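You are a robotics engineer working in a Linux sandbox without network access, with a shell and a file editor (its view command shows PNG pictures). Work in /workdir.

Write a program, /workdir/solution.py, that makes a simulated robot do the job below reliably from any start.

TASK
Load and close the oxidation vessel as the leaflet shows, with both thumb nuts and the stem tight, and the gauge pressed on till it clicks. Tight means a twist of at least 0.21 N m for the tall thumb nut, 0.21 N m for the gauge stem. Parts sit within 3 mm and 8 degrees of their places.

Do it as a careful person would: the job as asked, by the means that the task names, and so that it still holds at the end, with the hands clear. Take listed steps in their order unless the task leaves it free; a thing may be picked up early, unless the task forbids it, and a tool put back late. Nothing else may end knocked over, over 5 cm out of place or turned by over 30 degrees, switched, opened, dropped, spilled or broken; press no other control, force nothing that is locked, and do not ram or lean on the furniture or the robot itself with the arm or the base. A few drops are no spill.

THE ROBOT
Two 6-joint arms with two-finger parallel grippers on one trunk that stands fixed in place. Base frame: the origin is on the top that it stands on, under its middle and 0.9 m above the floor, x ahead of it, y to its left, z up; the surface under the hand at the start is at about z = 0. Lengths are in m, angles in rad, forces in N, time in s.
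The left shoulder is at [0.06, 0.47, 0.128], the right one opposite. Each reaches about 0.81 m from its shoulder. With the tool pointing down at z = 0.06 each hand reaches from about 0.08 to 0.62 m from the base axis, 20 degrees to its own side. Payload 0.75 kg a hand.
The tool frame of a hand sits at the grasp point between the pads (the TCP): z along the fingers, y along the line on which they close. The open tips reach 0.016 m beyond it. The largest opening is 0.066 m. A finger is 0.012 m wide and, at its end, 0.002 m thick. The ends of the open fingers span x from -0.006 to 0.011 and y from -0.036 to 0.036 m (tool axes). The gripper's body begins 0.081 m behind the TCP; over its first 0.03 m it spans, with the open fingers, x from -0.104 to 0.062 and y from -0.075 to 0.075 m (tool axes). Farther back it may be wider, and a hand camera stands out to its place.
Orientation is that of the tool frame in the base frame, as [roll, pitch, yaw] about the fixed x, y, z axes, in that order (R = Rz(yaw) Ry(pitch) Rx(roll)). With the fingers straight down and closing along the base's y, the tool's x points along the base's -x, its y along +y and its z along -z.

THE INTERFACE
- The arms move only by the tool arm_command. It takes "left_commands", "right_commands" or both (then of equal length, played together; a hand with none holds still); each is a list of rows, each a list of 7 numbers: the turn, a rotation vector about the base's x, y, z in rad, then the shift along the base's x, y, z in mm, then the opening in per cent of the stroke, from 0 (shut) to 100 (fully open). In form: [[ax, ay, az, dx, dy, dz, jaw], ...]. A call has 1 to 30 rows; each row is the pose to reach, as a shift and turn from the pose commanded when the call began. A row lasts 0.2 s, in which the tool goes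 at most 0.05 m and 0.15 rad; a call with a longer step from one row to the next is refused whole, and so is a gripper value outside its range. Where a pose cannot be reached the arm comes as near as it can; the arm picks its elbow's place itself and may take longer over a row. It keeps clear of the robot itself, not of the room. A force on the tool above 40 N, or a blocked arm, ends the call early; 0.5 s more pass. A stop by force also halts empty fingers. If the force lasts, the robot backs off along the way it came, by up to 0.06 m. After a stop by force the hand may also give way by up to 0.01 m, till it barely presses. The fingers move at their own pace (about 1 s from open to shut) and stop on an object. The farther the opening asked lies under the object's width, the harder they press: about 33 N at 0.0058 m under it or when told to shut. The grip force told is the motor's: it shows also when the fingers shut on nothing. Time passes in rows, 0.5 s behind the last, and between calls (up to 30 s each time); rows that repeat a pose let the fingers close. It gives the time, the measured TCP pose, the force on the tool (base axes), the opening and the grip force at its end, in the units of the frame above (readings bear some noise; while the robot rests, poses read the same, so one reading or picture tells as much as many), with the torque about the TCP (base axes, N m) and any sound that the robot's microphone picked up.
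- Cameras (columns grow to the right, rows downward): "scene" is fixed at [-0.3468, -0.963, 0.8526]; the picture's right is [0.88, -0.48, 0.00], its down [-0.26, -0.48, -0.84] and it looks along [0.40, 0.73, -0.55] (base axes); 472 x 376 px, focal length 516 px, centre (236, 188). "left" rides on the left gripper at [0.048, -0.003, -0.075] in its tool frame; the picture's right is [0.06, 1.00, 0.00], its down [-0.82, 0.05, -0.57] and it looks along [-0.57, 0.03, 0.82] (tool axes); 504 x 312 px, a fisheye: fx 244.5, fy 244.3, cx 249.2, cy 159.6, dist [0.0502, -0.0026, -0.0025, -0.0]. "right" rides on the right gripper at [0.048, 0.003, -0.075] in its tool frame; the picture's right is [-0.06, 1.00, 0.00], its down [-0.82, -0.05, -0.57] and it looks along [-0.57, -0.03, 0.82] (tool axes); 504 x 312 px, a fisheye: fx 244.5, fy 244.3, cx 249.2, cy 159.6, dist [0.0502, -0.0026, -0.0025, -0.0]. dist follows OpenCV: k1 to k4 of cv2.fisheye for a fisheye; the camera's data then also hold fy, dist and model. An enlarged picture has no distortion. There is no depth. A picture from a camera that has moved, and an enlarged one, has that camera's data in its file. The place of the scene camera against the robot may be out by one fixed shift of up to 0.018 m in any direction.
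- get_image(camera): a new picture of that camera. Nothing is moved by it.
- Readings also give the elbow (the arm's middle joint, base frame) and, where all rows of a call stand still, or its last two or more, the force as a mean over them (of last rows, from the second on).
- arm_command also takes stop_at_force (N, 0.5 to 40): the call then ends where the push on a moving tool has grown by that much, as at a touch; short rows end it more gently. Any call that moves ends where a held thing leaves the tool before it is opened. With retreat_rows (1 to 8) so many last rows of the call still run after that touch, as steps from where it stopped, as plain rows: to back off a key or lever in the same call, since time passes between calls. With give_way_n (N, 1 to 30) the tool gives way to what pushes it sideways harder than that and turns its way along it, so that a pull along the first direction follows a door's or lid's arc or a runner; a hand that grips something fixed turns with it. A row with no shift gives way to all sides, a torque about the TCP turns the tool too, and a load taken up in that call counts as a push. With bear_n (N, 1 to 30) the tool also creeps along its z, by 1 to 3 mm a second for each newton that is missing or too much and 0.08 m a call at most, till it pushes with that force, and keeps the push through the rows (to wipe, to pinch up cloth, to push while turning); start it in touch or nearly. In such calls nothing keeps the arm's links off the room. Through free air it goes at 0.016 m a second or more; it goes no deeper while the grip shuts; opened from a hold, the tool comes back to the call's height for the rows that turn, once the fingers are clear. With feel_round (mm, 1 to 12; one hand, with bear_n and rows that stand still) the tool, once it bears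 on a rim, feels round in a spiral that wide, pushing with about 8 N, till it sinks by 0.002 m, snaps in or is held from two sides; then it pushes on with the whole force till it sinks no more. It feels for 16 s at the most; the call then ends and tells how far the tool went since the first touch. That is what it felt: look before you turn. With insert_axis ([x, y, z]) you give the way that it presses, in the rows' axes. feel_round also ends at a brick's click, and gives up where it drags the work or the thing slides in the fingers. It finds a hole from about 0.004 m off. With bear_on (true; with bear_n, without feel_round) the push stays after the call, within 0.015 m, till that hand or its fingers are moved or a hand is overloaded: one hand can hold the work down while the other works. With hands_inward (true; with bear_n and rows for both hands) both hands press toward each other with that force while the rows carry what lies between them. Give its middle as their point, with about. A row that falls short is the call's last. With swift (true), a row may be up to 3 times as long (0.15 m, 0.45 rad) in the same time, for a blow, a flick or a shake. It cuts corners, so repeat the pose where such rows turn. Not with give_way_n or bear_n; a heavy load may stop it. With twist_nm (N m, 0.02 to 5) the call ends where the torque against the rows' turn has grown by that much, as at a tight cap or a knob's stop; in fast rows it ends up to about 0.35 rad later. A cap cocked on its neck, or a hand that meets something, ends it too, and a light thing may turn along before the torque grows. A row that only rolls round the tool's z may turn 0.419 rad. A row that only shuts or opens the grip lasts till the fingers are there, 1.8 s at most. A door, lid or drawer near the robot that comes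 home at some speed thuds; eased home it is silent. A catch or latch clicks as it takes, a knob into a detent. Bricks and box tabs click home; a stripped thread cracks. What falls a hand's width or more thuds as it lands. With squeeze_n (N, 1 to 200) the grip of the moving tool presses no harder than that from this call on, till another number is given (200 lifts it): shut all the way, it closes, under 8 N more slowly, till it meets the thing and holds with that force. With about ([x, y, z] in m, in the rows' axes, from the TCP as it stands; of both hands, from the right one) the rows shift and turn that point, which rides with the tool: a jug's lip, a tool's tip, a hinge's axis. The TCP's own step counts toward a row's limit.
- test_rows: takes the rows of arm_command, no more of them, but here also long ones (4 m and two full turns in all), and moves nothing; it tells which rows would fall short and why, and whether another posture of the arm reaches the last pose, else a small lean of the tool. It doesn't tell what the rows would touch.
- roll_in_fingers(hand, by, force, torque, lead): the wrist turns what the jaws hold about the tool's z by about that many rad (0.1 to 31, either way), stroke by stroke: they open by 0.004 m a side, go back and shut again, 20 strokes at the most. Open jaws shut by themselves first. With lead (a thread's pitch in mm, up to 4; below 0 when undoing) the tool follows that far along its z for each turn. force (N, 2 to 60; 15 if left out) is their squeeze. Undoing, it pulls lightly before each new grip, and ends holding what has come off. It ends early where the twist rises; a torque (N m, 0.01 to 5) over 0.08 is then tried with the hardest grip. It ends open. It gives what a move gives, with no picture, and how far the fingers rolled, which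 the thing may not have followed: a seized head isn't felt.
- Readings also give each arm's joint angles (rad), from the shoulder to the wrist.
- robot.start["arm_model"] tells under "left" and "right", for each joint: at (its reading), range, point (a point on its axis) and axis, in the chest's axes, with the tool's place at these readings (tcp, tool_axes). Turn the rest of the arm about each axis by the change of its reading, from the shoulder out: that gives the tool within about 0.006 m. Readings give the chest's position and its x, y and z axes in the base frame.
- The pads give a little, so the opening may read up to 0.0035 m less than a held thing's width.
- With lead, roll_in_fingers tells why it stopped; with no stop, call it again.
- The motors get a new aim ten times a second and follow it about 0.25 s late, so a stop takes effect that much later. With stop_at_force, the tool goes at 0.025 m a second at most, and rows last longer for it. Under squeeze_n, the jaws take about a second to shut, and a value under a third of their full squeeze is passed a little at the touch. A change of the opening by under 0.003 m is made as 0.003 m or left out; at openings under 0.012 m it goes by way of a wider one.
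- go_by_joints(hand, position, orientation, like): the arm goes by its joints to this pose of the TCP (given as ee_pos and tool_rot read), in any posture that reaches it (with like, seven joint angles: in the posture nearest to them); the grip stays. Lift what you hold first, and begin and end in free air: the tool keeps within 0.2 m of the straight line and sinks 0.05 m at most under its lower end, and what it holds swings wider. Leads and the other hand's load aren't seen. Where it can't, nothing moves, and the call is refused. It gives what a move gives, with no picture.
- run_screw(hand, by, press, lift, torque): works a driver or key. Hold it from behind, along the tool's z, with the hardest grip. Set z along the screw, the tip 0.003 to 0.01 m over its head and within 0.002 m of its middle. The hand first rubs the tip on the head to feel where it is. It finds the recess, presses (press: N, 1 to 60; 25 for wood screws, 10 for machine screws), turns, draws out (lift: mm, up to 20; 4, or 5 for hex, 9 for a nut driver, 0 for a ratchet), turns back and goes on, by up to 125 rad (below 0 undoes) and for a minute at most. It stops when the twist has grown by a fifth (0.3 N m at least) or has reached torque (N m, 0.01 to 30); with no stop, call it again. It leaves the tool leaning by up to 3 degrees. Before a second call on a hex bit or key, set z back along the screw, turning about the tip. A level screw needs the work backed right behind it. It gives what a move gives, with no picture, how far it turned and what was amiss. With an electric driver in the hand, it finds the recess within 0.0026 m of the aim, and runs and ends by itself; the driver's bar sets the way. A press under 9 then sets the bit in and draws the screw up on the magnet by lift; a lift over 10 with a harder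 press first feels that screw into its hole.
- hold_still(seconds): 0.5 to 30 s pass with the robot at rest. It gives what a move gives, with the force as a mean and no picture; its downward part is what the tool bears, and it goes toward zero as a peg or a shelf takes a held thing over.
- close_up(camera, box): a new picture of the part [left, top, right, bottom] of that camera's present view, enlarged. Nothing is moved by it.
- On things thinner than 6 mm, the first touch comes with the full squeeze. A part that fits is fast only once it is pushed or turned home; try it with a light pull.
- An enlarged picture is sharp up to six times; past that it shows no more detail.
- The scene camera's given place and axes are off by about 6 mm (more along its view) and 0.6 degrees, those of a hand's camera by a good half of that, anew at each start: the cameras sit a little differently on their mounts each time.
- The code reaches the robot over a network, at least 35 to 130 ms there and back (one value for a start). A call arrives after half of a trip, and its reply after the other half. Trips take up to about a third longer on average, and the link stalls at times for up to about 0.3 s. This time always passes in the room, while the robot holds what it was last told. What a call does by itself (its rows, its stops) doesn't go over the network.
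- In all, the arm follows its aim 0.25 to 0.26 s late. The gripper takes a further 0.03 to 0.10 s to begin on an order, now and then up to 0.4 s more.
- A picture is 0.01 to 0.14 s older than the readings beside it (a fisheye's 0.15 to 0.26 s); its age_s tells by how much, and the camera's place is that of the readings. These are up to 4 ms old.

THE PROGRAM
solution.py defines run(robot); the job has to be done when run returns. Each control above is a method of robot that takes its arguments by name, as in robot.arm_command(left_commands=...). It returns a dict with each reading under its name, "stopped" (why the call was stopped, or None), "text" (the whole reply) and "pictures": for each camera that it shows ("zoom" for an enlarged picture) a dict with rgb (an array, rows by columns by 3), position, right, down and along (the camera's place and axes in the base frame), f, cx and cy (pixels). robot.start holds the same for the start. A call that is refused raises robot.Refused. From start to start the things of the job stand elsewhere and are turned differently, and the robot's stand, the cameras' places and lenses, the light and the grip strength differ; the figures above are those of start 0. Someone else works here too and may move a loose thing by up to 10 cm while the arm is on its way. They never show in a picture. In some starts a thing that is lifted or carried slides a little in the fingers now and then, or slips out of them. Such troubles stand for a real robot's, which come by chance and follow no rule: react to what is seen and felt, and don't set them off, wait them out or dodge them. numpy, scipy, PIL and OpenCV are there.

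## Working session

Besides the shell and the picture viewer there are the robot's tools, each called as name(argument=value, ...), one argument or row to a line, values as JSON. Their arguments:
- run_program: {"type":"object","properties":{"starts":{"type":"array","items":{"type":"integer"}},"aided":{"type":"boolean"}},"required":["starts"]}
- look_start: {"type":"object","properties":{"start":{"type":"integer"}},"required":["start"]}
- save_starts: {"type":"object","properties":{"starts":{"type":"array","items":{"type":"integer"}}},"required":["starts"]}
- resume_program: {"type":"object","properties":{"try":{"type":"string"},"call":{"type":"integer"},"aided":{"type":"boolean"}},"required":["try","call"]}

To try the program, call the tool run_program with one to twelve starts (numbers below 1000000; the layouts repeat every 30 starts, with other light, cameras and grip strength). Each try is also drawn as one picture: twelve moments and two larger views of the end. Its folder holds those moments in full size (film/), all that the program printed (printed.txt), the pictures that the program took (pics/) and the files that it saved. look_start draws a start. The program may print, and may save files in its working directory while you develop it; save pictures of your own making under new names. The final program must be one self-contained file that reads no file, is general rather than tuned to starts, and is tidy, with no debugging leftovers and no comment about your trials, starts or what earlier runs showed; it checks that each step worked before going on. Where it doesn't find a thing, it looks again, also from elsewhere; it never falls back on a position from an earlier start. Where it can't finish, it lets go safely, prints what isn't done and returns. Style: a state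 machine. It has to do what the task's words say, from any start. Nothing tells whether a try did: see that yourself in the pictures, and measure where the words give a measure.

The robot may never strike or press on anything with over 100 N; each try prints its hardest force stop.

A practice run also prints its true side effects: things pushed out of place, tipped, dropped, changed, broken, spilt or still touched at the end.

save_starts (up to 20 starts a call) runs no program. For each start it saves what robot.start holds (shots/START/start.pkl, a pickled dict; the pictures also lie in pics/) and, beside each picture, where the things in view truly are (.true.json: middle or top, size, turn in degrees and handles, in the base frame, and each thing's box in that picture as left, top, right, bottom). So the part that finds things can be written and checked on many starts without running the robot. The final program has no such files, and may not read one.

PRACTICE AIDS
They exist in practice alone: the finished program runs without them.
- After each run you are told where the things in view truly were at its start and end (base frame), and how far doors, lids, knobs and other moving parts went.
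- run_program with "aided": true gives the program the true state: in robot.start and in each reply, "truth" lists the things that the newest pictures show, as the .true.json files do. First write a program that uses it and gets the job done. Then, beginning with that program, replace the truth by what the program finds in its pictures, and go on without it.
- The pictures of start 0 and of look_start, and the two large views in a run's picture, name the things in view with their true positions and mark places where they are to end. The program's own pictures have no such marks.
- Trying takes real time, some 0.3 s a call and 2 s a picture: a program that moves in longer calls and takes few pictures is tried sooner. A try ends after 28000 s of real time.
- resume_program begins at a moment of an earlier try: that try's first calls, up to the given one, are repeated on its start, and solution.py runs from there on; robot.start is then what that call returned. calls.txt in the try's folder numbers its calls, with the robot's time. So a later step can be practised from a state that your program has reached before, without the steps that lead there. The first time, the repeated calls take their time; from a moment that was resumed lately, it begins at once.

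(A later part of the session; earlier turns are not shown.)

```bash
cd /workdir; cat src/50_survey.py src/55_find.py src/60_scene.py
```

```text
# ------------------------------------------------------------------ survey

WIDE = (130, 0, 370, 240)


def calibrate(sightings, arms, vessel):
    """Sets the arms' errors so that all sightings agree on one upright vessel; gives its pose."""
    top = [0, 0, 0.07]
    doubt = np.tile([0.03, 0.02, 0.02, 0.05, 0.05, 0.05, 0.006, 0.006, 0.006], len(arms))

    def misses(x):
        place, errors = upright([x[0], x[1], 0], x[2]), dict(zip(arms, x[3:].reshape(-1, 9)))
        out = [x[3:] / doubt]
        for arm, q, seen, blur in sightings:
            pose = arm.camera(q, errors[arm]) @ seen
            out += [(pose.at(top) - place.at(top)) / (blur * MM), turn_vector(pose.R @ place.R.T) / (blur * 0.008)]
        return np.concatenate(out)

    x = least_squares(misses, np.r_[vessel.p[:2], vessel.yaw, np.ravel([arm.errors for arm in arms])],
                      loss="soft_l1", x_scale=0.01).x
    for arm, errors in zip(arms, x[3:].reshape(-1, 9)):
        arm.errors = errors
    return upright([x[0], x[1], 0], x[2])
# ----------------------------------------------------------------- finding

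LEAFLET_LEAN = 0.52
LEAFLET_ROWS = np.array([8, 96, 184, 272]) * MM
LEAFLET_COLUMNS = [(-202, 8, 272), (-121, 8, 272), (-40, 8, 272), (40, 96, 272), (81, 8, 96), (121, 96, 272), (202, 8, 272)]


def support(views, points, along, dark_left=0):
    """How clearly the views show an edge through each point; bare table counts against it."""
    total = np.zeros(points.shape[:-1], np.float32)
    for view in views:
        pixels = view.pixel(points)
        seen = view.sees(pixels)
        x, y = unit(view.pixel((points + MM * along)[seen]) - pixels[seen]).T
        column, row = (pixels[seen] / 3).astype(int).T + BORDER
        maps = view.edge_maps(3)[row, column]
        total[seen] += (maps[:, 0] * (y * y - x * x) - maps[:, 1] * 2 * x * y - 0.08
                        + 2 * dark_left * (maps[:, 5] * x - maps[:, 4] * y))
    return total


def find_leaflet(views, vessel):
    """The leaflet's pose: x out of its face, y along its foot. Its printed grid shows where it is."""
    def face(x, yaw):
        return Pose([x, vessel.p[1], 0], turn((np.pi + yaw) * UP) @ turn([0, -LEAFLET_LEAN, 0]))

    faces = [face(x, yaw) for x in vessel.p[0] + np.arange(0.1, 0.4, 0.004) for yaw in np.arange(-0.5, 0.5, 0.02)]
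    rows = np.array(list(itertools.product([0], np.arange(-0.4, 0.3, 0.025), LEAFLET_ROWS[:3]))) * [1, -1, 1]
    scores = support(views, np.array([pose.at(rows) for pose in faces]), np.array([pose.R[None, :, 1] for pose in faces]))
    grid = [([0, y, z], [0, 1, 0]) for y in np.arange(-0.2, 0.21, 0.02) for z in LEAFLET_ROWS]
    grid += [([0, y * MM, z * MM], [0, 0, 1]) for y, low, high in LEAFLET_COLUMNS for z in range(low + 5, high, 10)]
    points, along = np.array(grid).transpose(1, 0, 2)
    poses = [faces[k] @ Pose([0, y, 0]) for k in np.argsort(-np.maximum(scores, 0).sum(1))[:25]
             for y in np.arange(-0.3, 0.4, 0.004)]
    scores = support(views, np.array([pose.at(points) for pose in poses]), np.array([along @ pose.R.T for pose in poses]))
    log("leaflet", scores.sum(1).max())
    return poses[scores.sum(1).argmax()]


def find_board(views, board, part):
    """The pose of the dark board on one of whose ribs the part lies, or None."""
    corners = board.half * [[1, 1, 0], [-1, 1, 0], [-1, -1, 0], [1, -1, 0], [1, 1, 0]]
    sides = [(a + (b - a) * t, unit(b - a)) for a, b in zip(corners, corners[1:])
             for t in np.arange(0.005, np.linalg.norm(b - a), 0.01) / np.linalg.norm(b - a)]
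    points, along = np.array(sides).transpose(1, 0, 2)
    poses = [upright([*part.middle[:2], 0], yaw) @ Pose([-rib, 0, 0])
             for rib in part.kind.ribs for yaw in np.arange(0, 2 * np.pi, 0.04)]
    shifts = np.array(list(itertools.product((-0.005, 0, 0.005), (-0.005, 0, 0.005), [BOARD_TOP])))[:, None, None]
    points, along = np.array([pose.at(points) for pose in poses]), np.array([along @ pose.R.T for pose in poses])
    scores = sum(support([view], points + shifts, along, 1).sum(2).max(0) for view in views
                 if view.sees(view.pixel(part.middle + 0.03 * np.vstack([np.eye(3), -np.eye(3)]))).any())
    log("board", board.name, np.max(scores))
    return poses[np.argmax(scores)] if np.max(scores) > 15 else None


def search(view, shape, rests, keep=3):
    """The likeliest poses of a shape, in any of its resting ones, wherever the view shows more than bare table."""
    busy = np.linalg.norm(view.edge_maps(2)[BORDER:-BORDER, BORDER:-BORDER, :2], axis=2) > 0.3
    if np.isin(shape.faces[:, -1], WARM).mean() > 0.35:
        busy &= view.paint[::2, ::2, 1] > 0.15
    starts = []
    for row, column in np.argwhere(busy.reshape(6, 42, 6, 42).sum((1, 3)) > 12):
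        place = np.array([column, row]) * 84.0 + 42
        for rest in rests if view.ray(place)[2] < -0.4 else ():
            middle = rest.at(shape.middle)
            seen = Outline(view, shape, rest.moved(view.on_level(place, middle[2]) - middle), (), 6.0, margin=44)
            if len(seen.pixels) >= 10:
                shift, score = seen.best_shift(view, 44)
                starts.append((score, rest.moved(view.on_level(place + shift, middle[2]) - middle)))
    chosen = []
    for score, pose in sorted(starts, key=lambda start: -start[0]):
        if len(chosen) < keep and all(np.linalg.norm(pose.at(shape.middle) - other.at(shape.middle)) > 0.02
                                      for other in chosen):
            chosen.append(pose)
    return chosen


def true_heading(shape, poses):
    """The heading at which a two-eared shape best matches the views, given where each one shows it."""
    yaws = np.arange(0, np.pi, 0.05)
    scores = [sum(Outline(view, shape, pose @ upright([0, 0, 0], yaw - pose.yaw), (), 6.0).best_shift(view, 3)[1]
                  for view, pose in poses.items()) for yaw in yaws]
    return yaws[np.argmax(scores)]


def judge(views, shape, pose, others):
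    """How surely the views show the shape near this pose, where they put it, and where each one does."""
    doubt = spread((0.009, 0.009, 0.005), (0.12, 0.12, 0.3) if pose.lean > 0.3 else (0.02, 0.02, 0.2))
    shares, scores, poses = [], [], {}
    for view in views:
        share = view.sees(view.pixel(pose.at(shape.skin()))).mean()
        if share > 0.6:
            found = fit(view, shape, [pose], doubt, others, tries=1)
            if found.count > 0.5 * len(Outline(view, shape, found.pose).pixels):
                shares.append(share ** 3)
                scores.append(found.quality * likeness(view, shape, found.pose, others))
                poses[view] = found.pose
    if not shares:
        return 0.0, pose, poses
    weights = np.multiply(shares, np.power(scores, 3)) + 1e-9
    best = list(poses.values())[weights.argmax()]
    middle = np.average([one.at(shape.middle) for one in poses.values()], 0, weights)
    return np.dot(shares, scores) / (sum(shares) + 0.2), best.moved(middle - best.at(shape.middle)), poses
# ------------------------------------------------------------------- scene

ROUND = np.vstack([np.eye(3), -np.eye(3)])


class Scene(Room):
    """The room with the vessel and its parts, and the looks that keep track of them."""

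    def __init__(self, arms):
        super().__init__(arms)
        self.arms = arms
        self.vessel = Thing("vessel", VESSEL, seated=True)
        self.sightings = []
        self.seen = None
        liner, head = Part("liner", self.vessel), Part("head", self.vessel)
        cover, stem = Part("cover", liner), Part("stem", head)
        self.parts = [liner, Part("coil", liner), cover, Part("spring", cover), Part("ring", cover), head,
                      *[Part(name, self.vessel, x) for name in ("washer", "nut") for x in (STUD, -STUD)],
                      Part("gasket", head), stem, Part("gauge", stem)]
        self.things += [self.vessel] + self.parts

    def stack(self, without=None):
        """The vessel and all that is seated on it, as one shape."""
        shape = VESSEL
        for part in self.parts:
            if part.seated and part is not without and part.name != "coil":
                shape = shape.plus(part.shape, self.vessel.pose.inverse() @ part.pose)
        return shape

    def sight_vessel(self, arm, shot, blur):
        """Adds a picture of the vessel to the calibration; False if it does not show it well."""
        view, known = arm.view(shot), sum(sighting[0] is arm for sighting in self.sightings)
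        found = fit(view, VESSEL, [self.vessel.pose], spread(0.03 / (1 + known) ** 0.6, 0.06), tries=8)
        if found.quality < 0.48 or found.count < 200:
            return False
        self.sightings.append((arm, shot[1], view.camera.inverse() @ found.pose, blur))
        self.vessel.pose = calibrate(self.sightings, self.arms, self.vessel.pose)
        return True

    def find_vessel(self, shots):
        rests, fits = resting(VESSEL, 0, VESSEL.middle[2] / MM, 6, np.pi), []
        for arm, shot in shots:
            view = arm.view(shot)
            for pose in search(view, VESSEL, rests, keep=1):
                found = fit(view, VESSEL, [pose], spread(0.02, (0.06, 0.06, 0.2)), tries=2)
                if found.count > 100 and np.linalg.norm(found.pose.p[:2]) > 0.12:
                    fits.append((found.quality * min(found.count, 300), found.pose, view, arm, shot))
        fits.sort(key=lambda entry: -entry[0])
        for _, pose, _, arm, shot in fits:
            if not self.sightings:
                same = {view: other for _, other, view, _, _ in fits if np.linalg.norm(other.p - pose.p) < 0.09}
                self.vessel.pose = pose @ upright([0, 0, 0], true_heading(VESSEL, same) - pose.yaw)
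            if np.linalg.norm(pose.p - self.vessel.pose.p) < 0.09:
                self.sight_vessel(arm, shot, 2.5)
        if not self.sightings:
            raise Trouble("the vessel is not to be seen")

    def locate(self, parts, shots, fallen=False):
        """Looks for the parts in the shots and sets the poses of those that it finds."""
        views, stack = [arm.view(shot) for arm, shot in shots], [(self.stack(), self.vessel.pose)]
        for view in views:
            view.hide(self.leaflet.at(list(itertools.product([0], (-0.215, 0.215), (0, 0.31)))))
            for part in self.parts:
                if part.pose and not part.seated:
                    view.hide(part.skin)
        for name, kind in KINDS.items():
            wanted = [part for part in parts if part.name == name]
            rests = kind.standing + kind.fallen * bool(fallen or kind.thread)
            for part, (score, pose, each) in zip(wanted, self.candidates(views, kind, rests, stack) if wanted else ()):
                if name == "head":
                    pose = upright(pose.p, true_heading(HEAD, each))
                part.pose = part.last_seen = pose
                log("located", name, round(score, 2), part.middle, np.degrees(pose.lean).round())
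                if len(kind.ribs):
                    self.find_ribs([arm.view(shot) for arm, shot in shots], part)
                for view in views:
                    view.hide(each.get(view, pose).at(kind.shape.skin()))

    def candidates(self, views, kind, rests, others):
        """The places where the views surely show a part of this kind, the surest first."""
        shape, tried = kind.shape, []
        for view in views:
            for pose in search(view, shape, rests):
                middle = pose.at(shape.middle)
                known = any(np.linalg.norm(middle - other.at(shape.middle)) < 0.012
                            and (score > 0.5 or np.linalg.norm(other.R - pose.R) < 0.3) for score, other, _ in tried)
                if (not known and abs(middle[1] - self.vessel.pose.p[1]) < 0.52 and likeness(view, shape, pose) > 0.1
                        and self.distance(middle[None], self.boards)[0] > 0):
                    found = judge(views, shape, pose, others)
                    tried.append(judge(views, shape, found[1], others) if found[0] > 0.6 * kind.sure else found)
        sure = []
        for found in sorted(tried, key=lambda found: -found[0]):
            if found[0] > kind.sure and all(np.linalg.norm((found[1].at(shape.middle) - other[1].at(shape.middle))[:2])
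                                            > 1.9 * shape.radius for other in sure):
                sure.append(found)
        log("  candidates", [round(found[0], 2) for found in sorted(tried, key=lambda found: -found[0])[:6]])
        return sure

    def find_ribs(self, views, part):
        """Finds the board that a flat part lies on, and so the way its rib runs."""
        board = self.boards[part.name == "gasket"]
        pose = find_board(views, board, part)
        part.rib_heading = pose and pose.yaw + np.pi / 2
        board.pose = pose or board.pose

    def hiding(self, part):
        """The things near a part that may hide some of it."""
        return [(thing.shape, thing.pose) for thing in [self.vessel] + self.parts if thing is not part and thing.pose
                and np.linalg.norm(thing.middle - part.middle) < thing.shape.size + part.shape.size + 0.03]

    def as_seen(self, pose):
        """A place on the vessel, by the latest sight of the vessel."""
        return self.seen @ self.vessel.pose.inverse() @ pose

    def sight(self, arm, part, doubt):
        """Fits a resting part again; gives its pose as seen from where the hand is."""
        if part.seated:
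            self.inspect(arm, part, min(doubt, 4 * MM))
            return self.as_seen(part.pose)
        view, others = arm.look(part.skin, 0.006 + 2.5 * doubt), self.hiding(part)
        lean = 0.012 if part.pose.lean < 0.1 else 0.03 + 5 * doubt
        found = fit(view, part.shape, [part.pose],
                    spread((doubt, doubt, 1.5 * MM + 0.25 * doubt), (lean, lean, 0.02 + 10 * doubt)), others)
        if found.quality < 0.24:
            part.pose = None
            raise Trouble("the %s is not where it was" % part.name)
        part.pose = part.last_seen = found.pose
        return found.pose

    def sight_held(self, arm, part, view, doubt, others=()):
        """Fits the held part; it may have slid and swivelled between the pads."""
        tool = arm.pose
        held, grip = tool @ part.in_hand, tool.at([3.5 * MM, 0, 12 * MM])
        guesses = [held.moved(0, swivel * tool.R[:, 1], grip) for swivel in ((0, -0.2, 0.2) if doubt > 2.5 * MM else (0,))]
        found = fit(view, part.shape, guesses, spread((doubt, 0.5 * MM, doubt), (0.015, 30 * doubt, 0.03), tool.R), others)
        if found.quality < 0.22:
            if doubt > 5 * MM:
                raise Trouble("the %s is not seen in the hand" % part.name)
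            return self.sight_held(arm, part, view, 6 * MM, others)
        part.in_hand = tool.inverse() @ found.pose

    def sight_both(self, arm, part, doubt):
        """Fits the held part and the vessel in one picture; gives the pose of the part's base as seen from here."""
        held, stack = arm.pose @ part.in_hand, self.stack()
        entry = part.seat(height=part.kind.entry - part.kind.seat)
        view = arm.look(np.vstack([held.at(part.shape.skin()), entry.at(0.035 * ROUND)]))
        self.sight_held(arm, part, view, 0.6 * doubt, [(stack, self.seen)])
        found = fit(view, stack, [self.seen], spread((doubt, doubt, min(doubt, 2.5 * MM)), 0.01),
                    [(part.shape, arm.pose @ part.in_hand)])
        if found.quality < 0.22:
            raise Trouble("the vessel is not seen under the %s" % part.name)
        self.seen = found.pose
        return self.as_seen(part.base.pose)

    def inspect(self, arm, part, doubt=3 * MM):
        """Fits the vessel, and a part that should be on its seat; the part's pose is given against that seat."""
        stack, seat = self.stack(part), self.as_seen(part.seat())
        view = arm.look(seat.at(np.vstack([part.shape.skin(), 0.035 * ROUND])))
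        self.seen = fit(view, stack, [self.seen], spread(doubt, 0.01), [(part.shape, seat)]).pose
        seat = self.as_seen(part.seat())
        found = fit(view, part.shape, [seat], spread((2 * MM, 2 * MM, 5 * MM), (0.08, 0.08, 0.03)), [(stack, self.seen)], 6)
        found.pose = seat.inverse() @ found.pose
        log("inspect", part.name, found.quality, found.pose.p * 1000, np.degrees(found.pose.lean))
        return found
```

```bash
cd /workdir; cat src/70_plan.py
```

```text
# ---------------------------------------------------------------- planning

Move = collections.namedtuple("Move", "score arm hold rest", defaults=(0.0, None, None, None))
TILTS = np.radians([0, -15, 15, -30, -45])


def best(moves):
    return max(moves, key=lambda move: move.score, default=Move())


def both_ways(*degrees):
    return sorted({sign * np.radians(angle) for angle in degrees for sign in (1, -1)})


def chain(*eases):
    return 0.7 * min(eases) + 0.3 * np.mean(eases) if min(eases) > 0 else 0.0


class Planner:
    """Plans the next move of one part: an arm, a hold and, unless it goes to its seat, a rest on the table."""

    def __init__(self, scene, part, busy):
        self.scene, self.part, self.kind, self.busy = scene, part, part.kind, busy
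        self.standing = functools.cache(self.standing)

    def ease(self, arm, tool, opening, ignore, back):
        """How well a pose and the way into it suit the arm; at zero or below they do not."""
        poses = [tool.moved(back * t) for t in (0, 0.3, 1)]
        if not all(arm.reaches(pose) for pose in poses):
            return -1.0
        gap = min(self.scene.clearance(arm, pose, min(opening, 0.066), None, ignore) for pose in poses)
        q = arm.joints(tool)
        free = 0.4 + min(np.min([q - LOWEST, HIGHEST - q]), 0.6)
        return min(gap / 0.012, 1.0) * free * min(q[2] / 0.7, 1.0) if gap > 0 else gap

    def on_table(self, arm, pose, hold):
        tool, ignore = pose @ hold, [self.part] + self.scene.boards * self.part.on_rib(pose)
        return self.ease(arm, tool, hold.opening, ignore, -0.06 * tool.axis)

    def yaws(self, pose, grip, tilt):
        """The yaws of the holds that suit the part as it rests, each with its merit; the plainest comes first."""
        if pose.lean > 0.5:
            low, fingers = pose.R.T @ -UP, Hold(self.kind, grip, 0, tilt).axis
            level = np.arctan2(low[1], low[0]) - np.arctan2(fingers[1], fingers[0])
            return [(level + roll, 1 - 0.8 * abs(roll)) for roll in (0, 0.3, -0.3, 0.55, -0.55)]
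        if self.part.name == "head":
            middle, aside = np.pi / 2, 0.45
        elif self.part.on_rib(pose):
            middle, aside = self.part.rib_heading - pose.yaw, 0.22
        else:
            return [(k * np.pi / 12, 1) for k in range(24)]
        return [(middle + flip + k * aside, 1 - 0.1 * abs(k)) for flip in (0, np.pi) for k in (0, 1, -1)]

    def takes(self, pose, tilts, grips, count=None):
        """The easiest way to take the part from that pose, for each arm, grip and tilt that allow one."""
        for arm, grip, tilt in itertools.product(self.scene.arms, grips, tilts):
            holds = [(merit, Hold(self.kind, grip, yaw, tilt)) for yaw, merit in self.yaws(pose, grip, tilt)[:count]]
            move = best(Move(merit * self.on_table(arm, pose, hold), arm, hold) for merit, hold in holds)
            if move.score > 0:
                yield move

    def placing(self, arm, hold, in_hand=None):
        """The best way to put the part in: its seat, turned about its axis."""
        part, kind, moves = self.part, self.kind, []
        ignore = [part, part.base]
        if part.name in ("liner", "coil", "cover", "spring", "ring"):
            ignore += [self.scene.vessel] + [other for other in self.scene.parts if other.seated]
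        count = 2 if part.name == "head" or part.name == "ring" and part.seated else 24
        for k in range(count):
            seat = (part.pose if part.seated else part.seat()).moved(0, UP * 2 * np.pi * k / count)
            tool = seat @ (in_hand.inverse() if in_hand else hold)
            ease = self.ease(arm, tool.up(kind.drop + 0.004), hold.width + 0.01, ignore,
                             (kind.entry - kind.seat - kind.drop + 0.002) * UP)
            if kind.thread:
                ease *= 1 - 0.15 * (arm.joints(tool)[5] + 2.3)
            moves.append(Move(ease, arm, hold, seat))
        return best(moves)

    def seating(self, pose):
        """The best way to take the part from that pose straight to its seat; the camera must see past it."""
        found, grips = Move(), self.kind.grips[:1] if self.kind.thread or self.part.on_rib(pose) else self.kind.grips[-1:]
        for tilt in [0] if self.kind.thread else TILTS:
            if found.score < 0.5:
                found = best([found] + [
                    Move(chain(take, self.placing(arm, hold).score) * (1 - 0.45 * abs(tilt)) * self.liking(arm), arm, hold)
                    for take, arm, hold, _ in self.takes(pose, [tilt], grips)])
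        return found

    def liking(self, arm):
        return 1.0 if arm is self.busy else 0.93

    def spots(self):
        """Free places on the table from which the part can be seated, with their worth."""
        scene, part, spots = self.scene, self.part, []
        grid = np.array(list(itertools.product(np.arange(0.14, 0.5, 0.025), np.arange(-0.3, 0.34, 0.025), [0])))
        grid[:, 1] += scene.vessel.pose.p[1]
        gap = np.min([scene.distance(grid + height * UP, [part]) for height in (0.005, 0.04, 0.085)]
                     + [scene.beside_boards(grid) + 0.01], 0)
        able = [arm for arm in scene.arms if self.placing(arm, Hold(self.kind, self.kind.grips[0], 0, 0)).score > 0]
        reach = np.min([np.linalg.norm((grid - arm.links.shoulder)[:, :2], axis=1) for arm in able or scene.arms], 0)
        handy = (6 * np.minimum(gap, 0.085) - 0.9 * np.linalg.norm(grid - part.middle, axis=1)
                 - 8 * np.maximum(abs(reach - 0.39) - 0.12, 0))
        for k in np.argsort(-handy):
            if (len(spots) < 16 and gap[k] > 0.025 + part.shape.radius
                    and all(np.linalg.norm(grid[k] - spot) > 0.04 for spot in spots)):
                spots.append(grid[k])
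        worths = [self.seating(upright(spot)).score * (1 - 0.01 * rank) for rank, spot in enumerate(spots)]
        return [(worth, spot) for worth, spot in zip(worths, spots) if worth > 0]

    def standing(self, arm, grip, tilt):
        """The best way to stand the part on a free spot, as a pose of the tool."""
        hold, found = Hold(self.kind, grip, 0, tilt), Move()
        for worth, spot in self.spots:
            if chain(worth, 1) > found.score + 0.05:
                found = best([found] + [Move(chain(worth, self.on_table(arm, pose, hold)), arm, hold, pose @ hold)
                                        for pose in (upright(spot, k * np.pi / 6) for k in range(12))])
        return found

    def righting(self, pose, count=None):
        """The best way to take the part from that pose and stand it on a free spot."""
        moves, tilts = [], both_ways(36, 44, 52, 60, 70) if pose.lean > 1 else both_ways(0, 20, 40)
        for take, arm, hold, _ in self.takes(pose, tilts, self.kind.grips, count):
            put = self.standing(arm, hold.grip, hold.tilt)
            if put.score > 0:
                score = chain(take, put.score) * self.liking(arm) * (1 - 0.3 * abs(abs(hold.tilt) - pose.lean / 2))
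                moves.append(Move(score, arm, hold, put.rest @ hold.inverse()))
        return best(moves)

    def relaying(self, pose):
        """The best way to lay the part down where and how it can be stood up next."""
        rests, found = [rest.moved(spot) for _, spot in self.spots for rest in self.kind.lying], Move()
        worth = functools.cache(lambda rest: self.righting(rest, 1).score)
        takes = [*self.takes(pose, both_ways(45, 60, 75, 90, 105, 120, 135), self.kind.grips),
                 *self.takes(pose, both_ways(90), self.kind.ends)]
        for take, arm, hold, _ in sorted(takes, key=lambda move: -move.score):
            level = Hold(self.kind, hold.grip, self.yaws(self.kind.lying[0], hold.grip, hold.tilt)[0][0], hold.tilt)
            merit = self.liking(arm) * (0.6 - 0.1 * abs(abs(hold.tilt) - pose.lean) - 0.1 * (hold.grip in self.kind.ends))
            for rest in rests:
                enough = (found.score + 0.03) / merit
                put = self.on_table(arm, rest, level) if chain(take, 1, 1) > enough else 0
                if chain(take, put, 1) > enough:
                    found = best([found, Move(merit * chain(take, put, worth(rest)), arm, hold, rest @ level @ hold.inverse())])
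        return found

    def finishing(self):
        """The best way to get the fingers to the part on its seat, to tighten or to press it."""
        kind, moves = self.kind, []
        grip = kind.touch or kind.grips[0]
        for arm, tilt in itertools.product(self.scene.arms, TILTS if self.part.name == "gauge" else [0]):
            score, _, _, seat = self.placing(arm, Hold(kind, grip, 0, tilt))
            if score > 0:
                moves.append(Move(score * self.liking(arm) * (1 - 0.45 * abs(tilt)), arm,
                                  Hold(kind, grip, seat.yaw - self.part.pose.yaw, tilt, firm=True)))
        return best(moves)

    def next_move(self):
        if self.part.seated:
            return self.finishing()
        move = self.seating(self.part.pose)
        if move.score <= 0.3 * (self.part.rests == 0):
            other = self.righting(self.part.pose)
            if other.score < 0.4 and self.kind.lying:
                other = best([other, self.relaying(self.part.pose)])
            move = other if 0.6 * other.score > move.score else move
        return move
```

```bash
cd /workdir; cat src/80_job.py; cat exp/hooks.py
```

```text
# --------------------------------------------------------------------- job

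SURVEY = {"left": [(0.28, 0.14), (0.08, 0.17), (0.16, 0.38), (0.33, 0.42), (0.5, 0.38), (0.46, 0.15)],
          "right": [(0.48, -0.29), (0.3, -0.3), (0.12, -0.29), (0.08, -0.06), (0.28, -0.04), (0.46, -0.06)]}
STROKE = 2.6
TIGHT = 0.21
TWIST_DOUBT = 0.08
MOST_FAILURES = 9


class Job:
    """The state machine. Each state is a method that returns the next state; any trouble leads to recover."""

    def __init__(self, robot):
        self.refused = robot.Refused
        self.arms = [Arm(robot, side) for side in SURVEY]
        self.scene = Scene(self.arms)
        self.arm = self.part = self.move = self.shots = self.base = self.failed = None
        self.state = self.survey

    def run(self):
        while self.state:
            try:
                self.state = self.state()
            except (Trouble, self.refused) as trouble:
                print("%s: %s" % (self.state.__name__, trouble))
                self.failed = self.state
                self.state = {self.recover: self.give_up, self.give_up: self.clear_hands,
                              self.clear_hands: self.report}.get(self.state, self.recover)

    # ---- helpers

    def use(self, arm):
        """Makes this the working arm and takes the other one out of the way."""
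        for other in self.arms:
            if other is not arm and self.arm in (None, other):
                self.scene.park(other)
        self.arm = arm

    def sweep(self):
        """Pictures of the whole table from above."""
        shots = []
        for arm in self.arms:
            self.use(arm)
            for x, y in SURVEY[arm.side]:
                self.scene.look_down(arm, np.array([x, y, 0]), (0.42, 0.48, 0.55))
                shots.append((arm, arm.snap(WIDE)))
        return shots

    def holding(self):
        return 0.6 * self.move.hold.width - MM < self.arm.opening < self.move.hold.width + 5 * MM

    @property
    def held(self):
        return self.arm.pose @ self.part.in_hand

    @property
    def load(self):
        return self.part.in_hand.at(self.part.shape.skin())

    def look_at_held(self, doubt):
        if not self.holding():
            raise Trouble("the %s is not in the hand" % self.part.name)
        self.scene.sight_held(self.arm, self.part, self.arm.look(self.arm.pose.at(self.load)), doubt)

    def miss(self, height, doubt):
        """Looks how far the held part is from a place so high over its seat."""
        if not self.holding():
            raise Trouble("the %s is not in the hand" % self.part.name)
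        self.base = self.scene.sight_both(self.arm, self.part, doubt)
        return self.part.seat(self.base, height).p - self.held.p

    def let_go(self, pose):
        """Opens the fingers and draws them clear of the part, which stays at that pose."""
        arm, part = self.arm, self.part
        tool = arm.pose
        tall = max((tool.at(TIP) - (tool @ self.move.hold.inverse()).at(part.shape.skin())) @ tool.axis)
        arm.open_to(self.move.hold.opening, squeeze_n=200)
        part.in_hand, part.pose, part.last_seen = None, pose, pose
        arm.back_off(max(tall, 0) + 0.025)
        arm.open_to(0.066)

    def stroke(self, angle, squeeze, step, **options):
        """Turns the part on its thread by up to that angle. At the wrist's end the fingers go back for a new grip."""
        arm, part = self.arm, self.part
        if arm.q[5] > STROKE - 0.1:
            arm.open_to(self.move.hold.width + 0.009)
            arm.spin(-STROKE - arm.q[5])
            arm.push(-STROKE / np.pi * part.kind.thread / part.kind.turns * UP, rest=0)
            arm.open_to(0, squeeze_n=squeeze)
        part.turns_left -= arm.spin(min(angle, STROKE - arm.q[5], 29 * step), step, **options) / (2 * np.pi)
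        log("stroke", part.turns_left, arm.twist, arm.pose.p * 1000, arm.opening, arm.reply[arm.side + "_wrist_force"], [t[3] for t in tz(part.name)])
        if not self.holding():
            raise Trouble("the fingers have lost the %s" % part.name)

    # ---- getting to know the table

    def survey(self):
        self.shots = self.sweep()
        for arm in self.arms:
            arm.find_camera([shot for its, shot in self.shots if its is arm])
        self.scene.find_vessel(self.shots)
        return self.calibrate

    def calibrate(self):
        """Each arm looks at the vessel in postures that differ as much as they can."""
        scene = self.scene
        for arm in self.arms[::-1]:
            self.use(arm)
            point = scene.vessel.pose.p * [1, 1, 0] + 0.06 * UP
            poses = [pose for distance in (0.33, 0.39, 0.46) for pose, slant in scene.outlooks(arm, point, distance)
                     if slant < 0.75]
            angles = np.array([arm.joints(pose) for pose in poses]) * [2, 2, 2, 2, 2, 1]
            chosen, seen = [np.linalg.norm(angles - angles.mean(0), axis=1).argmin()], 0
            while len(chosen) < 9:
                chosen.append(np.linalg.norm(angles[:, None] - angles[chosen], axis=2).min(1).argmax())
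            for k in chosen[:1] + sorted(chosen[1:6], key=lambda k: angles[k, 5]) + chosen[6:]:
                if seen < 6:
                    scene.go(arm, poses[k])
                    box = arm.box_round(scene.vessel.skin, 0.03 if seen else 0.055)
                    seen += scene.sight_vessel(arm, arm.snap(box), 1)
            if seen < 3:
                raise Trouble("the %s camera does not find the vessel" % arm.side)
        return self.take_stock

    def take_stock(self):
        scene = self.scene
        scene.leaflet = find_leaflet([arm.view(shot) for arm, shot in self.shots], scene.vessel.pose)
        scene.locate(scene.parts, self.shots)
        self.shots, scene.seen = None, scene.vessel.pose
        return self.choose

    # ---- one part after the other

    def choose(self):
        """Picks the next step of the leaflet. Both nuts are run down first, and then tightened by turns."""
        waiting = [part for part in self.scene.parts if not part.seated][:1]
        loose = [part for part in self.scene.parts[::-1] if part.seated and part.passes_left]
        if loose and not any(part.name == "nut" for part in waiting):
            self.part = max(loose, key=lambda part: part.passes_left)
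        elif waiting:
            self.part = waiting[0]
        else:
            return self.clear_hands
        if self.part.failures + self.part.rests / 2 > MOST_FAILURES:
            return self.give_up
        return self.plan if self.part.pose else self.find

    def find(self):
        """Looks for a part that is not where it was: near its last place first, then all over the table."""
        scene, part, shots = self.scene, self.part, []
        for shift in ((0, 0), (0.1, 0.05), (-0.1, -0.05), (0.05, -0.12), (-0.05, 0.12)) if part.last_seen else ():
            point = np.r_[part.last_seen.p[:2] + shift, 0]
            self.use(min(self.arms, key=lambda arm: np.linalg.norm(arm.links.shoulder - point) - 0.12 * (arm is self.arm)))
            scene.look_down(self.arm, point, (0.36, 0.42, 0.5))
            shots.append((self.arm, self.arm.snap(WIDE)))
            scene.locate([part], shots, fallen=True)
            if part.pose:
                return self.plan
        scene.locate([part], shots + self.sweep(), fallen=True)
        if not part.pose:
            raise Trouble("the %s is not to be seen" % part.name)
        return self.plan

    def plan(self):
        part = self.part
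        move = Planner(self.scene, part, self.arm).next_move()
        if move.score <= 0:
            part.pose = part.pose if part.seated else None
            raise Trouble("no arm can take the %s to its place" % part.name)
        self.move, self.scene.seen = move, self.scene.vessel.pose
        self.use(move.arm)
        return self.reach

    def reach(self):
        """Brings the open fingers round the part, looking again at each stage."""
        arm, part, hold, scene = self.arm, self.part, self.move.hold, self.scene
        planned = part.pose
        tool = planned @ hold
        near = 0.006 + max((tool.at(TIP) - part.skin) @ tool.axis) + part.kind.drop * part.seated

        def goal(doubt):
            seen = scene.sight(arm, part, doubt)
            if part.name == "head" or seen.lean > 0.5:
                return seen @ hold
            return Pose(seen.at(hold.centre) - tool.R @ hold.local(hold.centre), tool.R)

        arm.open_to(hold.opening)
        scene.go(arm, arm.nearest(tool.moved(-(near + 0.035) * tool.axis)), exact=True)
        place = goal(0.01)
        if (np.linalg.norm(place.p - tool.p) > 0.025 or np.linalg.norm(place.R - tool.R) > 0.5
                or part.on_rib(planned) != part.on_rib(part.pose)):
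            return self.plan
        for _ in range(3):
            arm.approach(place.moved(-near * place.axis), 1.1 * MM, 3)
            place = goal(2.5 * MM)
            miss = arm.pose.local(place.p)
            log("grasp miss", miss * 1000, near)
            if np.hypot(*miss[:2]) < 1.6 * MM:
                break
        arm.aim = arm.q
        arm.move(arm.pose.moved((miss[2] - 0.5 * MM) * arm.pose.axis), 0.05, rest=1)
        miss = arm.pose.local(goal(1.5 * MM).p)
        log("grasp miss", miss * 1000)
        if miss[2] > 1.5 * MM:
            arm.move(arm.pose.moved(miss[2] * place.axis))
        return self.lift if not part.seated else self.tighten if part.kind.thread else self.press

    def lift(self):
        arm, part, hold = self.arm, self.part, self.move.hold
        arm.open_to(0, squeeze_n=part.kind.squeeze)
        log("closed", arm.opening, arm.reply[arm.side + "_grip_force"])
        if not self.holding():
            raise Trouble("the fingers have missed the %s" % part.name)
        part.in_hand = arm.pose.inverse() @ part.pose
        part.in_hand.p[1] += part.kind.wall - part.in_hand.at(hold.centre)[1]
        part.pose = None
        arm.back_off(0.04, UP)
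        self.look_at_held(2 * MM)
        log("held", arm.opening, part.in_hand.at(hold.centre) * 1000, np.degrees(turn_vector(part.in_hand.R @ hold.R)))
        return self.set_down if self.move.rest else self.carry

    def set_down(self):
        """Stands or lays the part on the table, so that it can be taken anew in a better hold."""
        arm, part, rest = self.arm, self.part, self.move.rest
        self.scene.go(arm, rest.up(0.025) @ part.in_hand.inverse(), self.load, speed=0.15, exact=True)
        for doubt in (3 * MM, 1 * MM):
            self.look_at_held(doubt)
            level = swing(self.held.axis, rest.axis)
            log("setting", self.held.p, np.degrees(np.linalg.norm(turn_vector(level))))
            if np.linalg.norm(turn_vector(level)) < (0.1 if rest.lean > 0.5 else 0.02):
                break
            arm.approach(Pose(rest.p + 0.014 * UP, level @ self.held.R) @ part.in_hand.inverse(), 4 * MM)
        arm.push((rest.at(part.shape.skin())[:, 2].min() - arm.pose.at(self.load)[:, 2].min() - 0.007) * UP)
        log("set", self.held.p, np.degrees(self.held.lean))
        part.rests += 1
        self.let_go(Pose([*self.held.p[:2], rest.p[2]], rest.R))
        return self.choose

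    def carry(self):
        arm, part = self.arm, self.part
        seat = Planner(self.scene, part, arm).placing(arm, self.move.hold, part.in_hand).rest
        if seat is None:
            raise Trouble("the %s cannot be seated as it is held" % part.name)
        over = arm.nearest(seat.up(part.kind.hover) @ part.in_hand.inverse())
        self.scene.go(arm, over, self.load, speed=0.15, exact=True)
        self.scene.seen = self.scene.vessel.pose
        return self.align

    def align(self):
        """Brings the part right over its entry, by what the camera sees of both."""
        arm, part = self.arm, self.part
        height = part.kind.entry - part.kind.seat + 0.004
        for k in range(6):
            miss, held = self.miss(height, 1.5 * MM if k else 4.5 * MM), self.held
            seat = part.seat(self.base, height)
            R = swing(held.axis, UP) @ held.R
            if part.name == "head":
                R = turn(UP * wrap(seat.yaw - Pose(R=R).yaw, np.pi)) @ R
            askew = turn_vector(R @ held.R.T) * [1, 1, 2.5]
            log("miss", miss * 1000, np.degrees(askew))
            if k == 5 or k and (np.linalg.norm(miss * [1, 1, 0.1]) < (0.5 + 0.1 * k) * MM
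                                and np.linalg.norm(askew) < 0.02 + 0.005 * k):
                return self.insert
            arm.approach(Pose(seat.p, R) @ part.in_hand.inverse(), 0.55 * MM if k else 0.9 * MM, 4, part.in_hand.p)

    def insert(self):
        """Lowers the part, first just into its entry and then all the way."""
        arm, part, kind = self.arm, self.part, self.part.kind
        entry, lowest = kind.entry - kind.seat, kind.drop + kind.thread
        above = self.held.p[2] - part.seat(self.base).p[2]
        arm.aim, arm.clicked = arm.q, False
        for height in [entry - 0.009, lowest] if entry > lowest + 0.016 else [lowest]:
            for _ in range(2):
                arm.push(-(above - height + (0.004 if height == kind.thread else 0)) * UP)
                before, above = above, -self.miss(0, 2 * MM)[2]
                log("lowered", (self.held.p - part.seat(self.base).p) * 1000, "wanted", height * 1000, np.degrees(self.held.lean), arm.reply[arm.side + "_wrist_force"])
                if above < height + 0.003 or above > before - 0.004:
                    break
            if above > height + 0.0045:
                raise Trouble("the %s does not go in" % part.name)
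        if part.name == "gauge" and arm.clicked:
            part.passes_left = 0
        return self.screw if kind.thread else self.release

    def screw(self):
        """Runs a nut or the stem down its thread with a light grip, till it is nearly home."""
        part = self.part
        part.in_hand, part.pose, part.seated, part.turns_left = None, part.seat(), True, part.kind.turns
        while part.turns_left > 0.15:
            self.stroke(2 * np.pi * (part.turns_left - 0.1), 12, 0.4, twist_nm=0.15)
            if self.arm.reply["stopped"]:
                break
        return self.release

    def tighten(self):
        """Turns on in small steps with the hardest grip, till three of the last few have met a high twist."""
        arm, part, twists = self.arm, self.part, []
        arm.open_to(0, squeeze_n=200)
        while sum(twist > TIGHT + TWIST_DOUBT for twist in twists[-7:]) < 3:
            if part.turns_left < -1.5:
                part.seated, part.pose = False, part.seat(height=part.kind.thread)
                raise Trouble("the %s does not come tight" % part.name)
            self.stroke(max(0.15, 2 * np.pi * (part.turns_left - 0.15)), 200, 0.08)
            twists.append(arm.twist)
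        if part.turns_left > 0.8:
            raise Trouble("the %s is tight before it is home" % part.name)
        part.passes_left -= 1
        return self.release

    def press(self):
        """Presses with the finger tips: the seal ring down onto the rim, the gauge till it clicks."""
        arm, part = self.arm, self.part
        arm.clicked = False
        for force in part.kind.forces:
            if not arm.clicked:
                arm.bear(force, 12)
                log("PRESS", force, arm.reply[arm.side + "_wrist_force"], arm.pose.p * 1000, tz(part.name))
        if part.name == "gauge" and not arm.clicked:
            raise Trouble("the gauge does not click")
        part.passes_left = 0
        arm.back_off(0.04, UP)
        arm.open_to(0.066)
        return self.check

    def release(self):
        self.let_go(self.part.seat())
        return self.check

    def check(self):
        """Looks whether the part sits where it belongs."""
        part = self.part
        found = self.scene.inspect(self.arm, part)
        off = found.pose
        part.seated = (found.quality > 0.2 and np.linalg.norm(off.p[:2]) < 4 * MM and off.lean < 0.13
                       and off.p[2] < 4.5 * MM + part.kind.thread)
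        part.pose = part.seat() if part.seated else part.seat() @ off if found.quality > 0.3 else None
        if part.seated:
            return self.choose
        if part.name == "ring" and part.pose and off.p[2] < 0.025 and np.linalg.norm(off.p[:2]) < 8 * MM:
            high_side = np.arctan2(-part.pose.axis[0], part.pose.axis[1])
            part.pose, part.seated, part.passes_left = upright(part.seat().p, high_side), True, 1
        raise Trouble("the %s is not on its seat" % part.name)

    # ---- endings

    def recover(self):
        """Gets the hand out of trouble. A part that keeps failing as it is held is put back and taken anew."""
        arm, part = self.arm, self.part
        if part is None or part.failures > MOST_FAILURES + 2:
            return self.give_up
        part.failures += 1
        if part.in_hand and self.holding():
            arm.back_off(0.03, UP)
            if part.failures % 3 == 0 or part.failures > MOST_FAILURES:
                self.move = self.move._replace(rest=part.last_seen)
            return self.set_down if self.move.rest else self.carry
        if part.in_hand:
            part.last_seen, part.in_hand = self.held, None
        if self.failed in (self.find, self.plan, self.check):
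            return self.choose
        arm.open_to(self.move.hold.opening, squeeze_n=200)
        if arm.pose.p[2] < 0.25:
            arm.back_off(0.05)
        arm.open_to(0.066)
        over_seat = np.linalg.norm((arm.pose.at(TIP) - part.seat().p)[:2]) < 0.04
        return self.check if over_seat and (part.seated or not part.pose) else self.choose

    def give_up(self):
        """Lowers what the hand still holds till it rests, and lets go."""
        if self.part and self.part.in_hand and self.holding():
            self.arm.push(-self.arm.pose.at(self.load)[:, 2].min() * UP, stop_at_force=10)
            self.let_go(self.held)
        return self.clear_hands

    def clear_hands(self):
        for arm in self.arms:
            self.scene.park(arm)
        return self.report

    def report(self):
        undone = [part.name for part in self.scene.parts if not part.seated or part.passes_left]
        print("Not done: " + ", ".join(undone) if undone else "The vessel is loaded and closed.")


def run(robot):
    Job(robot).run()
import pickle,base64,time,os,io,traceback
np.set_printoptions(precision=2,suppress=True,linewidth=200)
DEV=dict(n=0,calls=0,log=open('log.txt','w'),robot=None,clock=0,job=None)
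def log(*a): print('[%d %.0f]'%(DEV['calls'],DEV['clock']),*[round(x,4) if isinstance(x,float) else x for x in a],file=DEV['log'],flush=True)
class Spy:
    def __init__(s,robot): s.robot=robot; s.start=robot.start; s.Refused=robot.Refused; s.truth={}; s.latest={}; s.keys=set(robot.start); s.note(robot.start)
    def note(s,r):
        seen={}
        for t in r.get('truth',[]): seen.setdefault(t['name'],[]).append(t)
        s.truth.update(seen); s.latest=seen; DEV['clock']=r.get('clock',DEV['clock'])
    def __getattr__(s,name):
        def call(**k):
            try: r=getattr(s.robot,name)(**k)
            except s.Refused as e: DEV['calls']+=1; log('REFUSED',name,e); raise
            DEV['calls']+=1; s.note(r)
            if r.get('stopped'): log('STOP',name,r['stopped'])
            for key,val in r.items():
                if key not in s.keys and 'mean force' not in key and 'joints allow' not in key and 'of its own' not in key and key not in('fingers rolled','strokes','stopped','text','truth'): log('NOTE',name,key,val)
            return r
        return call
NAMES={'liner':'glass liner','coil':'copper coil','cover':'white liner cover','spring':'hold-down spring','ring':'black seal ring','head':'steel vessel head','washer':'steel washer','nut':'tall thumb nut','gasket':'copper gasket','stem':'gauge stem','gauge':'pressure gauge'}
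def tz(name): return [(t['centre'],t['tilt'],t['foot_top_z'][0],t['yaw']) for t in DEV['robot'].latest.get(NAMES[name],[])]
def shape_name(shape): return next((k for k,v in globals().items() if v is shape),'mix')
_fit=fit
def fit(view,shape,guesses,stiffness,others=(),tries=4):
    f=_fit(view,shape,guesses,stiffness,others,tries)
    if tries>2:
        DEV['n']+=1; nm='f%03d_%s'%(DEV['n'],shape_name(shape)); os.makedirs('fits',exist_ok=True)
        g=min(guesses,key=lambda g:np.linalg.norm(turn_vector(f.pose.R@g.R.T)))
        log(' ',nm,'q %.2f n %d'%(f.quality,f.count),'p',np.round(f.pose.p*1000,1),'d',np.round((f.pose.at(shape.middle)-g.at(shape.middle))*1000,1),'lean %.1f'%np.degrees(f.pose.lean))
        P=lambda p:(p.p,p.R)
        pickle.dump(dict(png=cv2.imencode('.jpg',view.rgb,[1,95])[1],f=view.f,centre=view.centre,free=np.packbits(view.free),camera=P(view.camera),shape=shape_name(shape),bodies=shape.bodies,guesses=[P(g) for g in guesses],stiffness=stiffness,others=[(o.bodies,P(p)) for o,p in others],pose=P(f.pose),quality=f.quality,truth=DEV['robot'].latest,state=DEV['job'].state.__name__),open('fits/%s.pkl'%nm,'wb'))
    return f
def shared(): return {**{k:v for k,v in globals().items() if isinstance(v,Shape) or isinstance(v,type) and v.__module__==Pose.__module__},**{'K'+k:v for k,v in KINDS.items()},'robot':DEV['robot'],'refused':DEV['robot'].Refused}
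def dumps(job):
    ids={id(v):k for k,v in shared().items()}
    class P(pickle.Pickler):
        def persistent_id(s,o):
            if id(o) in ids: return ids[id(o)]
            if isinstance(o,dict) and 'rgb' in o: return ('pic',{k:v for k,v in o.items() if k!='rgb'},cv2.imencode('.jpg',o['rgb'],[1,93])[1])
    for a in job.arms: a.reply={k:v for k,v in a.reply.items() if k not in('pictures','truth')}
    b=io.BytesIO(); P(b).dump((DEV['calls'],job)); return b.getvalue()
def loads(blob):
    S=shared()
    class U(pickle.Unpickler):
        def persistent_load(s,k): return S[k] if isinstance(k,str) else {**k[1],'rgb':cv2.imdecode(k[2],1)}
    return U(io.BytesIO(blob)).load()
_follow=Arm.follow
def follow(self,poses,*a,**k):
    q0=self.q; ok=_follow(self,poses,*a,**k); g=poses[-1]; e=turn_vector(self.pose.R@g.R.T)
    if np.linalg.norm(e)>.05: log('      big miss',self.side,((self.pose.p-g.p)*1000).round(1),np.degrees(e).round(1),'q0',q0.round(2),'q',self.q.round(2),'dq',((self.q-self.joints(g))*1000).round())
    return ok
Arm.follow=follow
def watch(name):
    state=getattr(Job,name)
    @functools.wraps(state)
    def watched(self):
        os.makedirs('cp',exist_ok=True); p=self.part; tag='%04d_%s_%s'%(DEV['calls'],name,p.name if p else '')
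        if name not in('choose','release'): open('cp/%s.pkl'%tag,'wb').write(dumps(self))
        if name!='choose': log('STATE',name,p and p.name,self.arm and self.arm.side)
        if DEV.get('until') and DEV['until'](self,name): return None
        try: nxt=state(self)
        except Trouble as e: log('TROUBLE',name,e,p and tz(p.name)); raise
        if name=='plan': m=self.move; log('PLAN %.2f'%m.score,m.arm.side,m.hold.grip,'tilt %.0f'%np.degrees(m.hold.tilt),m.arm.joints(p.pose@m.hold),m.rest and (m.rest.p*1000,np.degrees(m.rest.lean).round()))
        if name in('check','reach','find','insert'): log('TRUTH',name,p.name,tz(p.name))
        return nxt
    setattr(Job,name,watched)
for _n in 'survey calibrate take_stock choose find plan reach lift set_down carry align insert screw tighten press release check recover give_up clear_hands report'.split(): watch(_n)
def run(robot):
    r=DEV['robot']=Spy(robot)
    if robot.start['clock']>.01 and 'STATES' in globals(): DEV['calls'],job=loads(base64.b64decode(STATES[-1]))
    else: job=Job(r)
    DEV['job']=job
    if 'prepare' in globals(): prepare(job)
    try: job.run()
    except Exception: log('CRASH',traceback.format_exc()); print(traceback.format_exc()[-600:])
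    if 'afterwards' in globals(): afterwards(job)
```

```bash
cd /workdir; cat dev/lg; cat dev/show.py; cat dev/seg.py; for s in 32; do grep -n "STATE" runs/031_start$s/log.txt | head -60 | tail -35; done
```

```text
#!/bin/bash
# lg RUN_START from to [grep -v pattern]
d=$(ls -d /workdir/runs/$1* | tail -1)
awk -v a=${2:-0} -v b=${3:-99999} '{n=substr($1,2)+0; if($0 !~ /^\[/ || (n>=a && n<=b)) print}' $d/log.txt | grep -v -E "joints allow|of its own|${4:-   approach}" | sed -e 's/  */ /g' -e 's/\[ /[/g' -e 's/np.float64//g'| cut -c1-${W:-240}
# show.py RUN cols width fit-numbers...  : overlays of logged fits
exec(open('/workdir/dev/lib.py').read())
def load_fit(f):
    d=pickle.load(open(f,'rb')); c=d['centre']+.5
    v=View(dict(rgb=cv2.imdecode(d['png'],1),f=d['f'],cx=c[0],cy=c[1]),Pose(*d['camera'])); v.free=np.unpackbits(d['free']).reshape(504,504)
    d['view']=v; d['S']=Shape(*d['bodies']); d['O']=[(Shape(*b),Pose(*p)) for b,p in d['others']]; d['G']=[Pose(*g) for g in d['guesses']]; d['P']=Pose(*d['pose'])
    return d
def rundir(r): return sorted(glob.glob('/workdir/runs/%s*'%r))[-1]
if __name__=='__main__':
    R=rundir(sys.argv[1]); ims=[]
    for n in sys.argv[4:]:
        raw=n.endswith('r'); ds=[load_fit(glob.glob(R+'/fits/f%03d_*'%int(k))[0]) for k in n.rstrip('r').split('+')]
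        sc=max(1,int(sys.argv[3])/504)
        im=overlay(ds[0]['view'],[] if raw else [(d['S'],d['P'],d['O']) for d in ds],sc,gamma=.85)
        cv2.putText(im,'%s q%.2f'%(n,ds[0]['quality']),(5,20),0,.7,(0,0,255),2); ims.append(im)
    mont(ims,'/workdir/view/m.png',int(sys.argv[2]),w=int(sys.argv[3]))
# seg.py RUNGLOB part regex : log lines of the states that concern a part
import re,glob,sys,os
for d in sorted(glob.glob('/workdir/runs/%s*'%sys.argv[1])):
    part=None; print('==',d.split('/')[-1]); n=0
    for l in open(d+'/log.txt'):
        m=re.search(r'STATE (\w+) (\w+)',l)
        if m: part=m[2]
        if re.fullmatch(sys.argv[2],part or '') and re.search(sys.argv[3],l):
            n+=1
            if n<=int(os.environ.get('N',99)): print('  ',re.sub(' +',' ',l.rstrip()).replace('[ ','[').replace('np.float64','')[:int(os.environ.get('W',200))])
195:[146 252] STATE lift cover left
198:[147 254] STATE recover cover left
199:[150 258] STATE plan cover left
201:[150 258] STATE reach cover left
232:[168 274] STATE lift cover left
235:[169 276] STATE recover cover left
236:[172 280] STATE plan cover left
238:[172 280] STATE reach cover left
269:[190 296] STATE lift cover left
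272:[191 298] STATE recover cover left
273:[194 302] STATE plan cover left
275:[194 302] STATE reach cover left
306:[212 317] STATE lift cover left
309:[213 320] STATE recover cover left
310:[216 324] STATE plan cover left
312:[216 324] STATE reach cover left
343:[234 339] STATE lift cover left
346:[235 342] STATE recover cover left
347:[238 346] STATE plan cover left
349:[238 346] STATE reach cover left
380:[256 361] STATE lift cover left
383:[257 364] STATE recover cover left
384:[260 368] STATE plan cover left
386:[260 368] STATE reach cover left
417:[278 383] STATE lift cover left
420:[279 386] STATE recover cover left
421:[282 390] STATE plan cover left
423:[282 390] STATE reach cover left
454:[300 405] STATE lift cover left
457:[301 408] STATE recover cover left
458:[304 412] STATE plan cover left
460:[304 412] STATE reach cover left
491:[322 427] STATE lift cover left
494:[323 429] STATE recover cover left
495:[326 434] STATE give_up cover left
```

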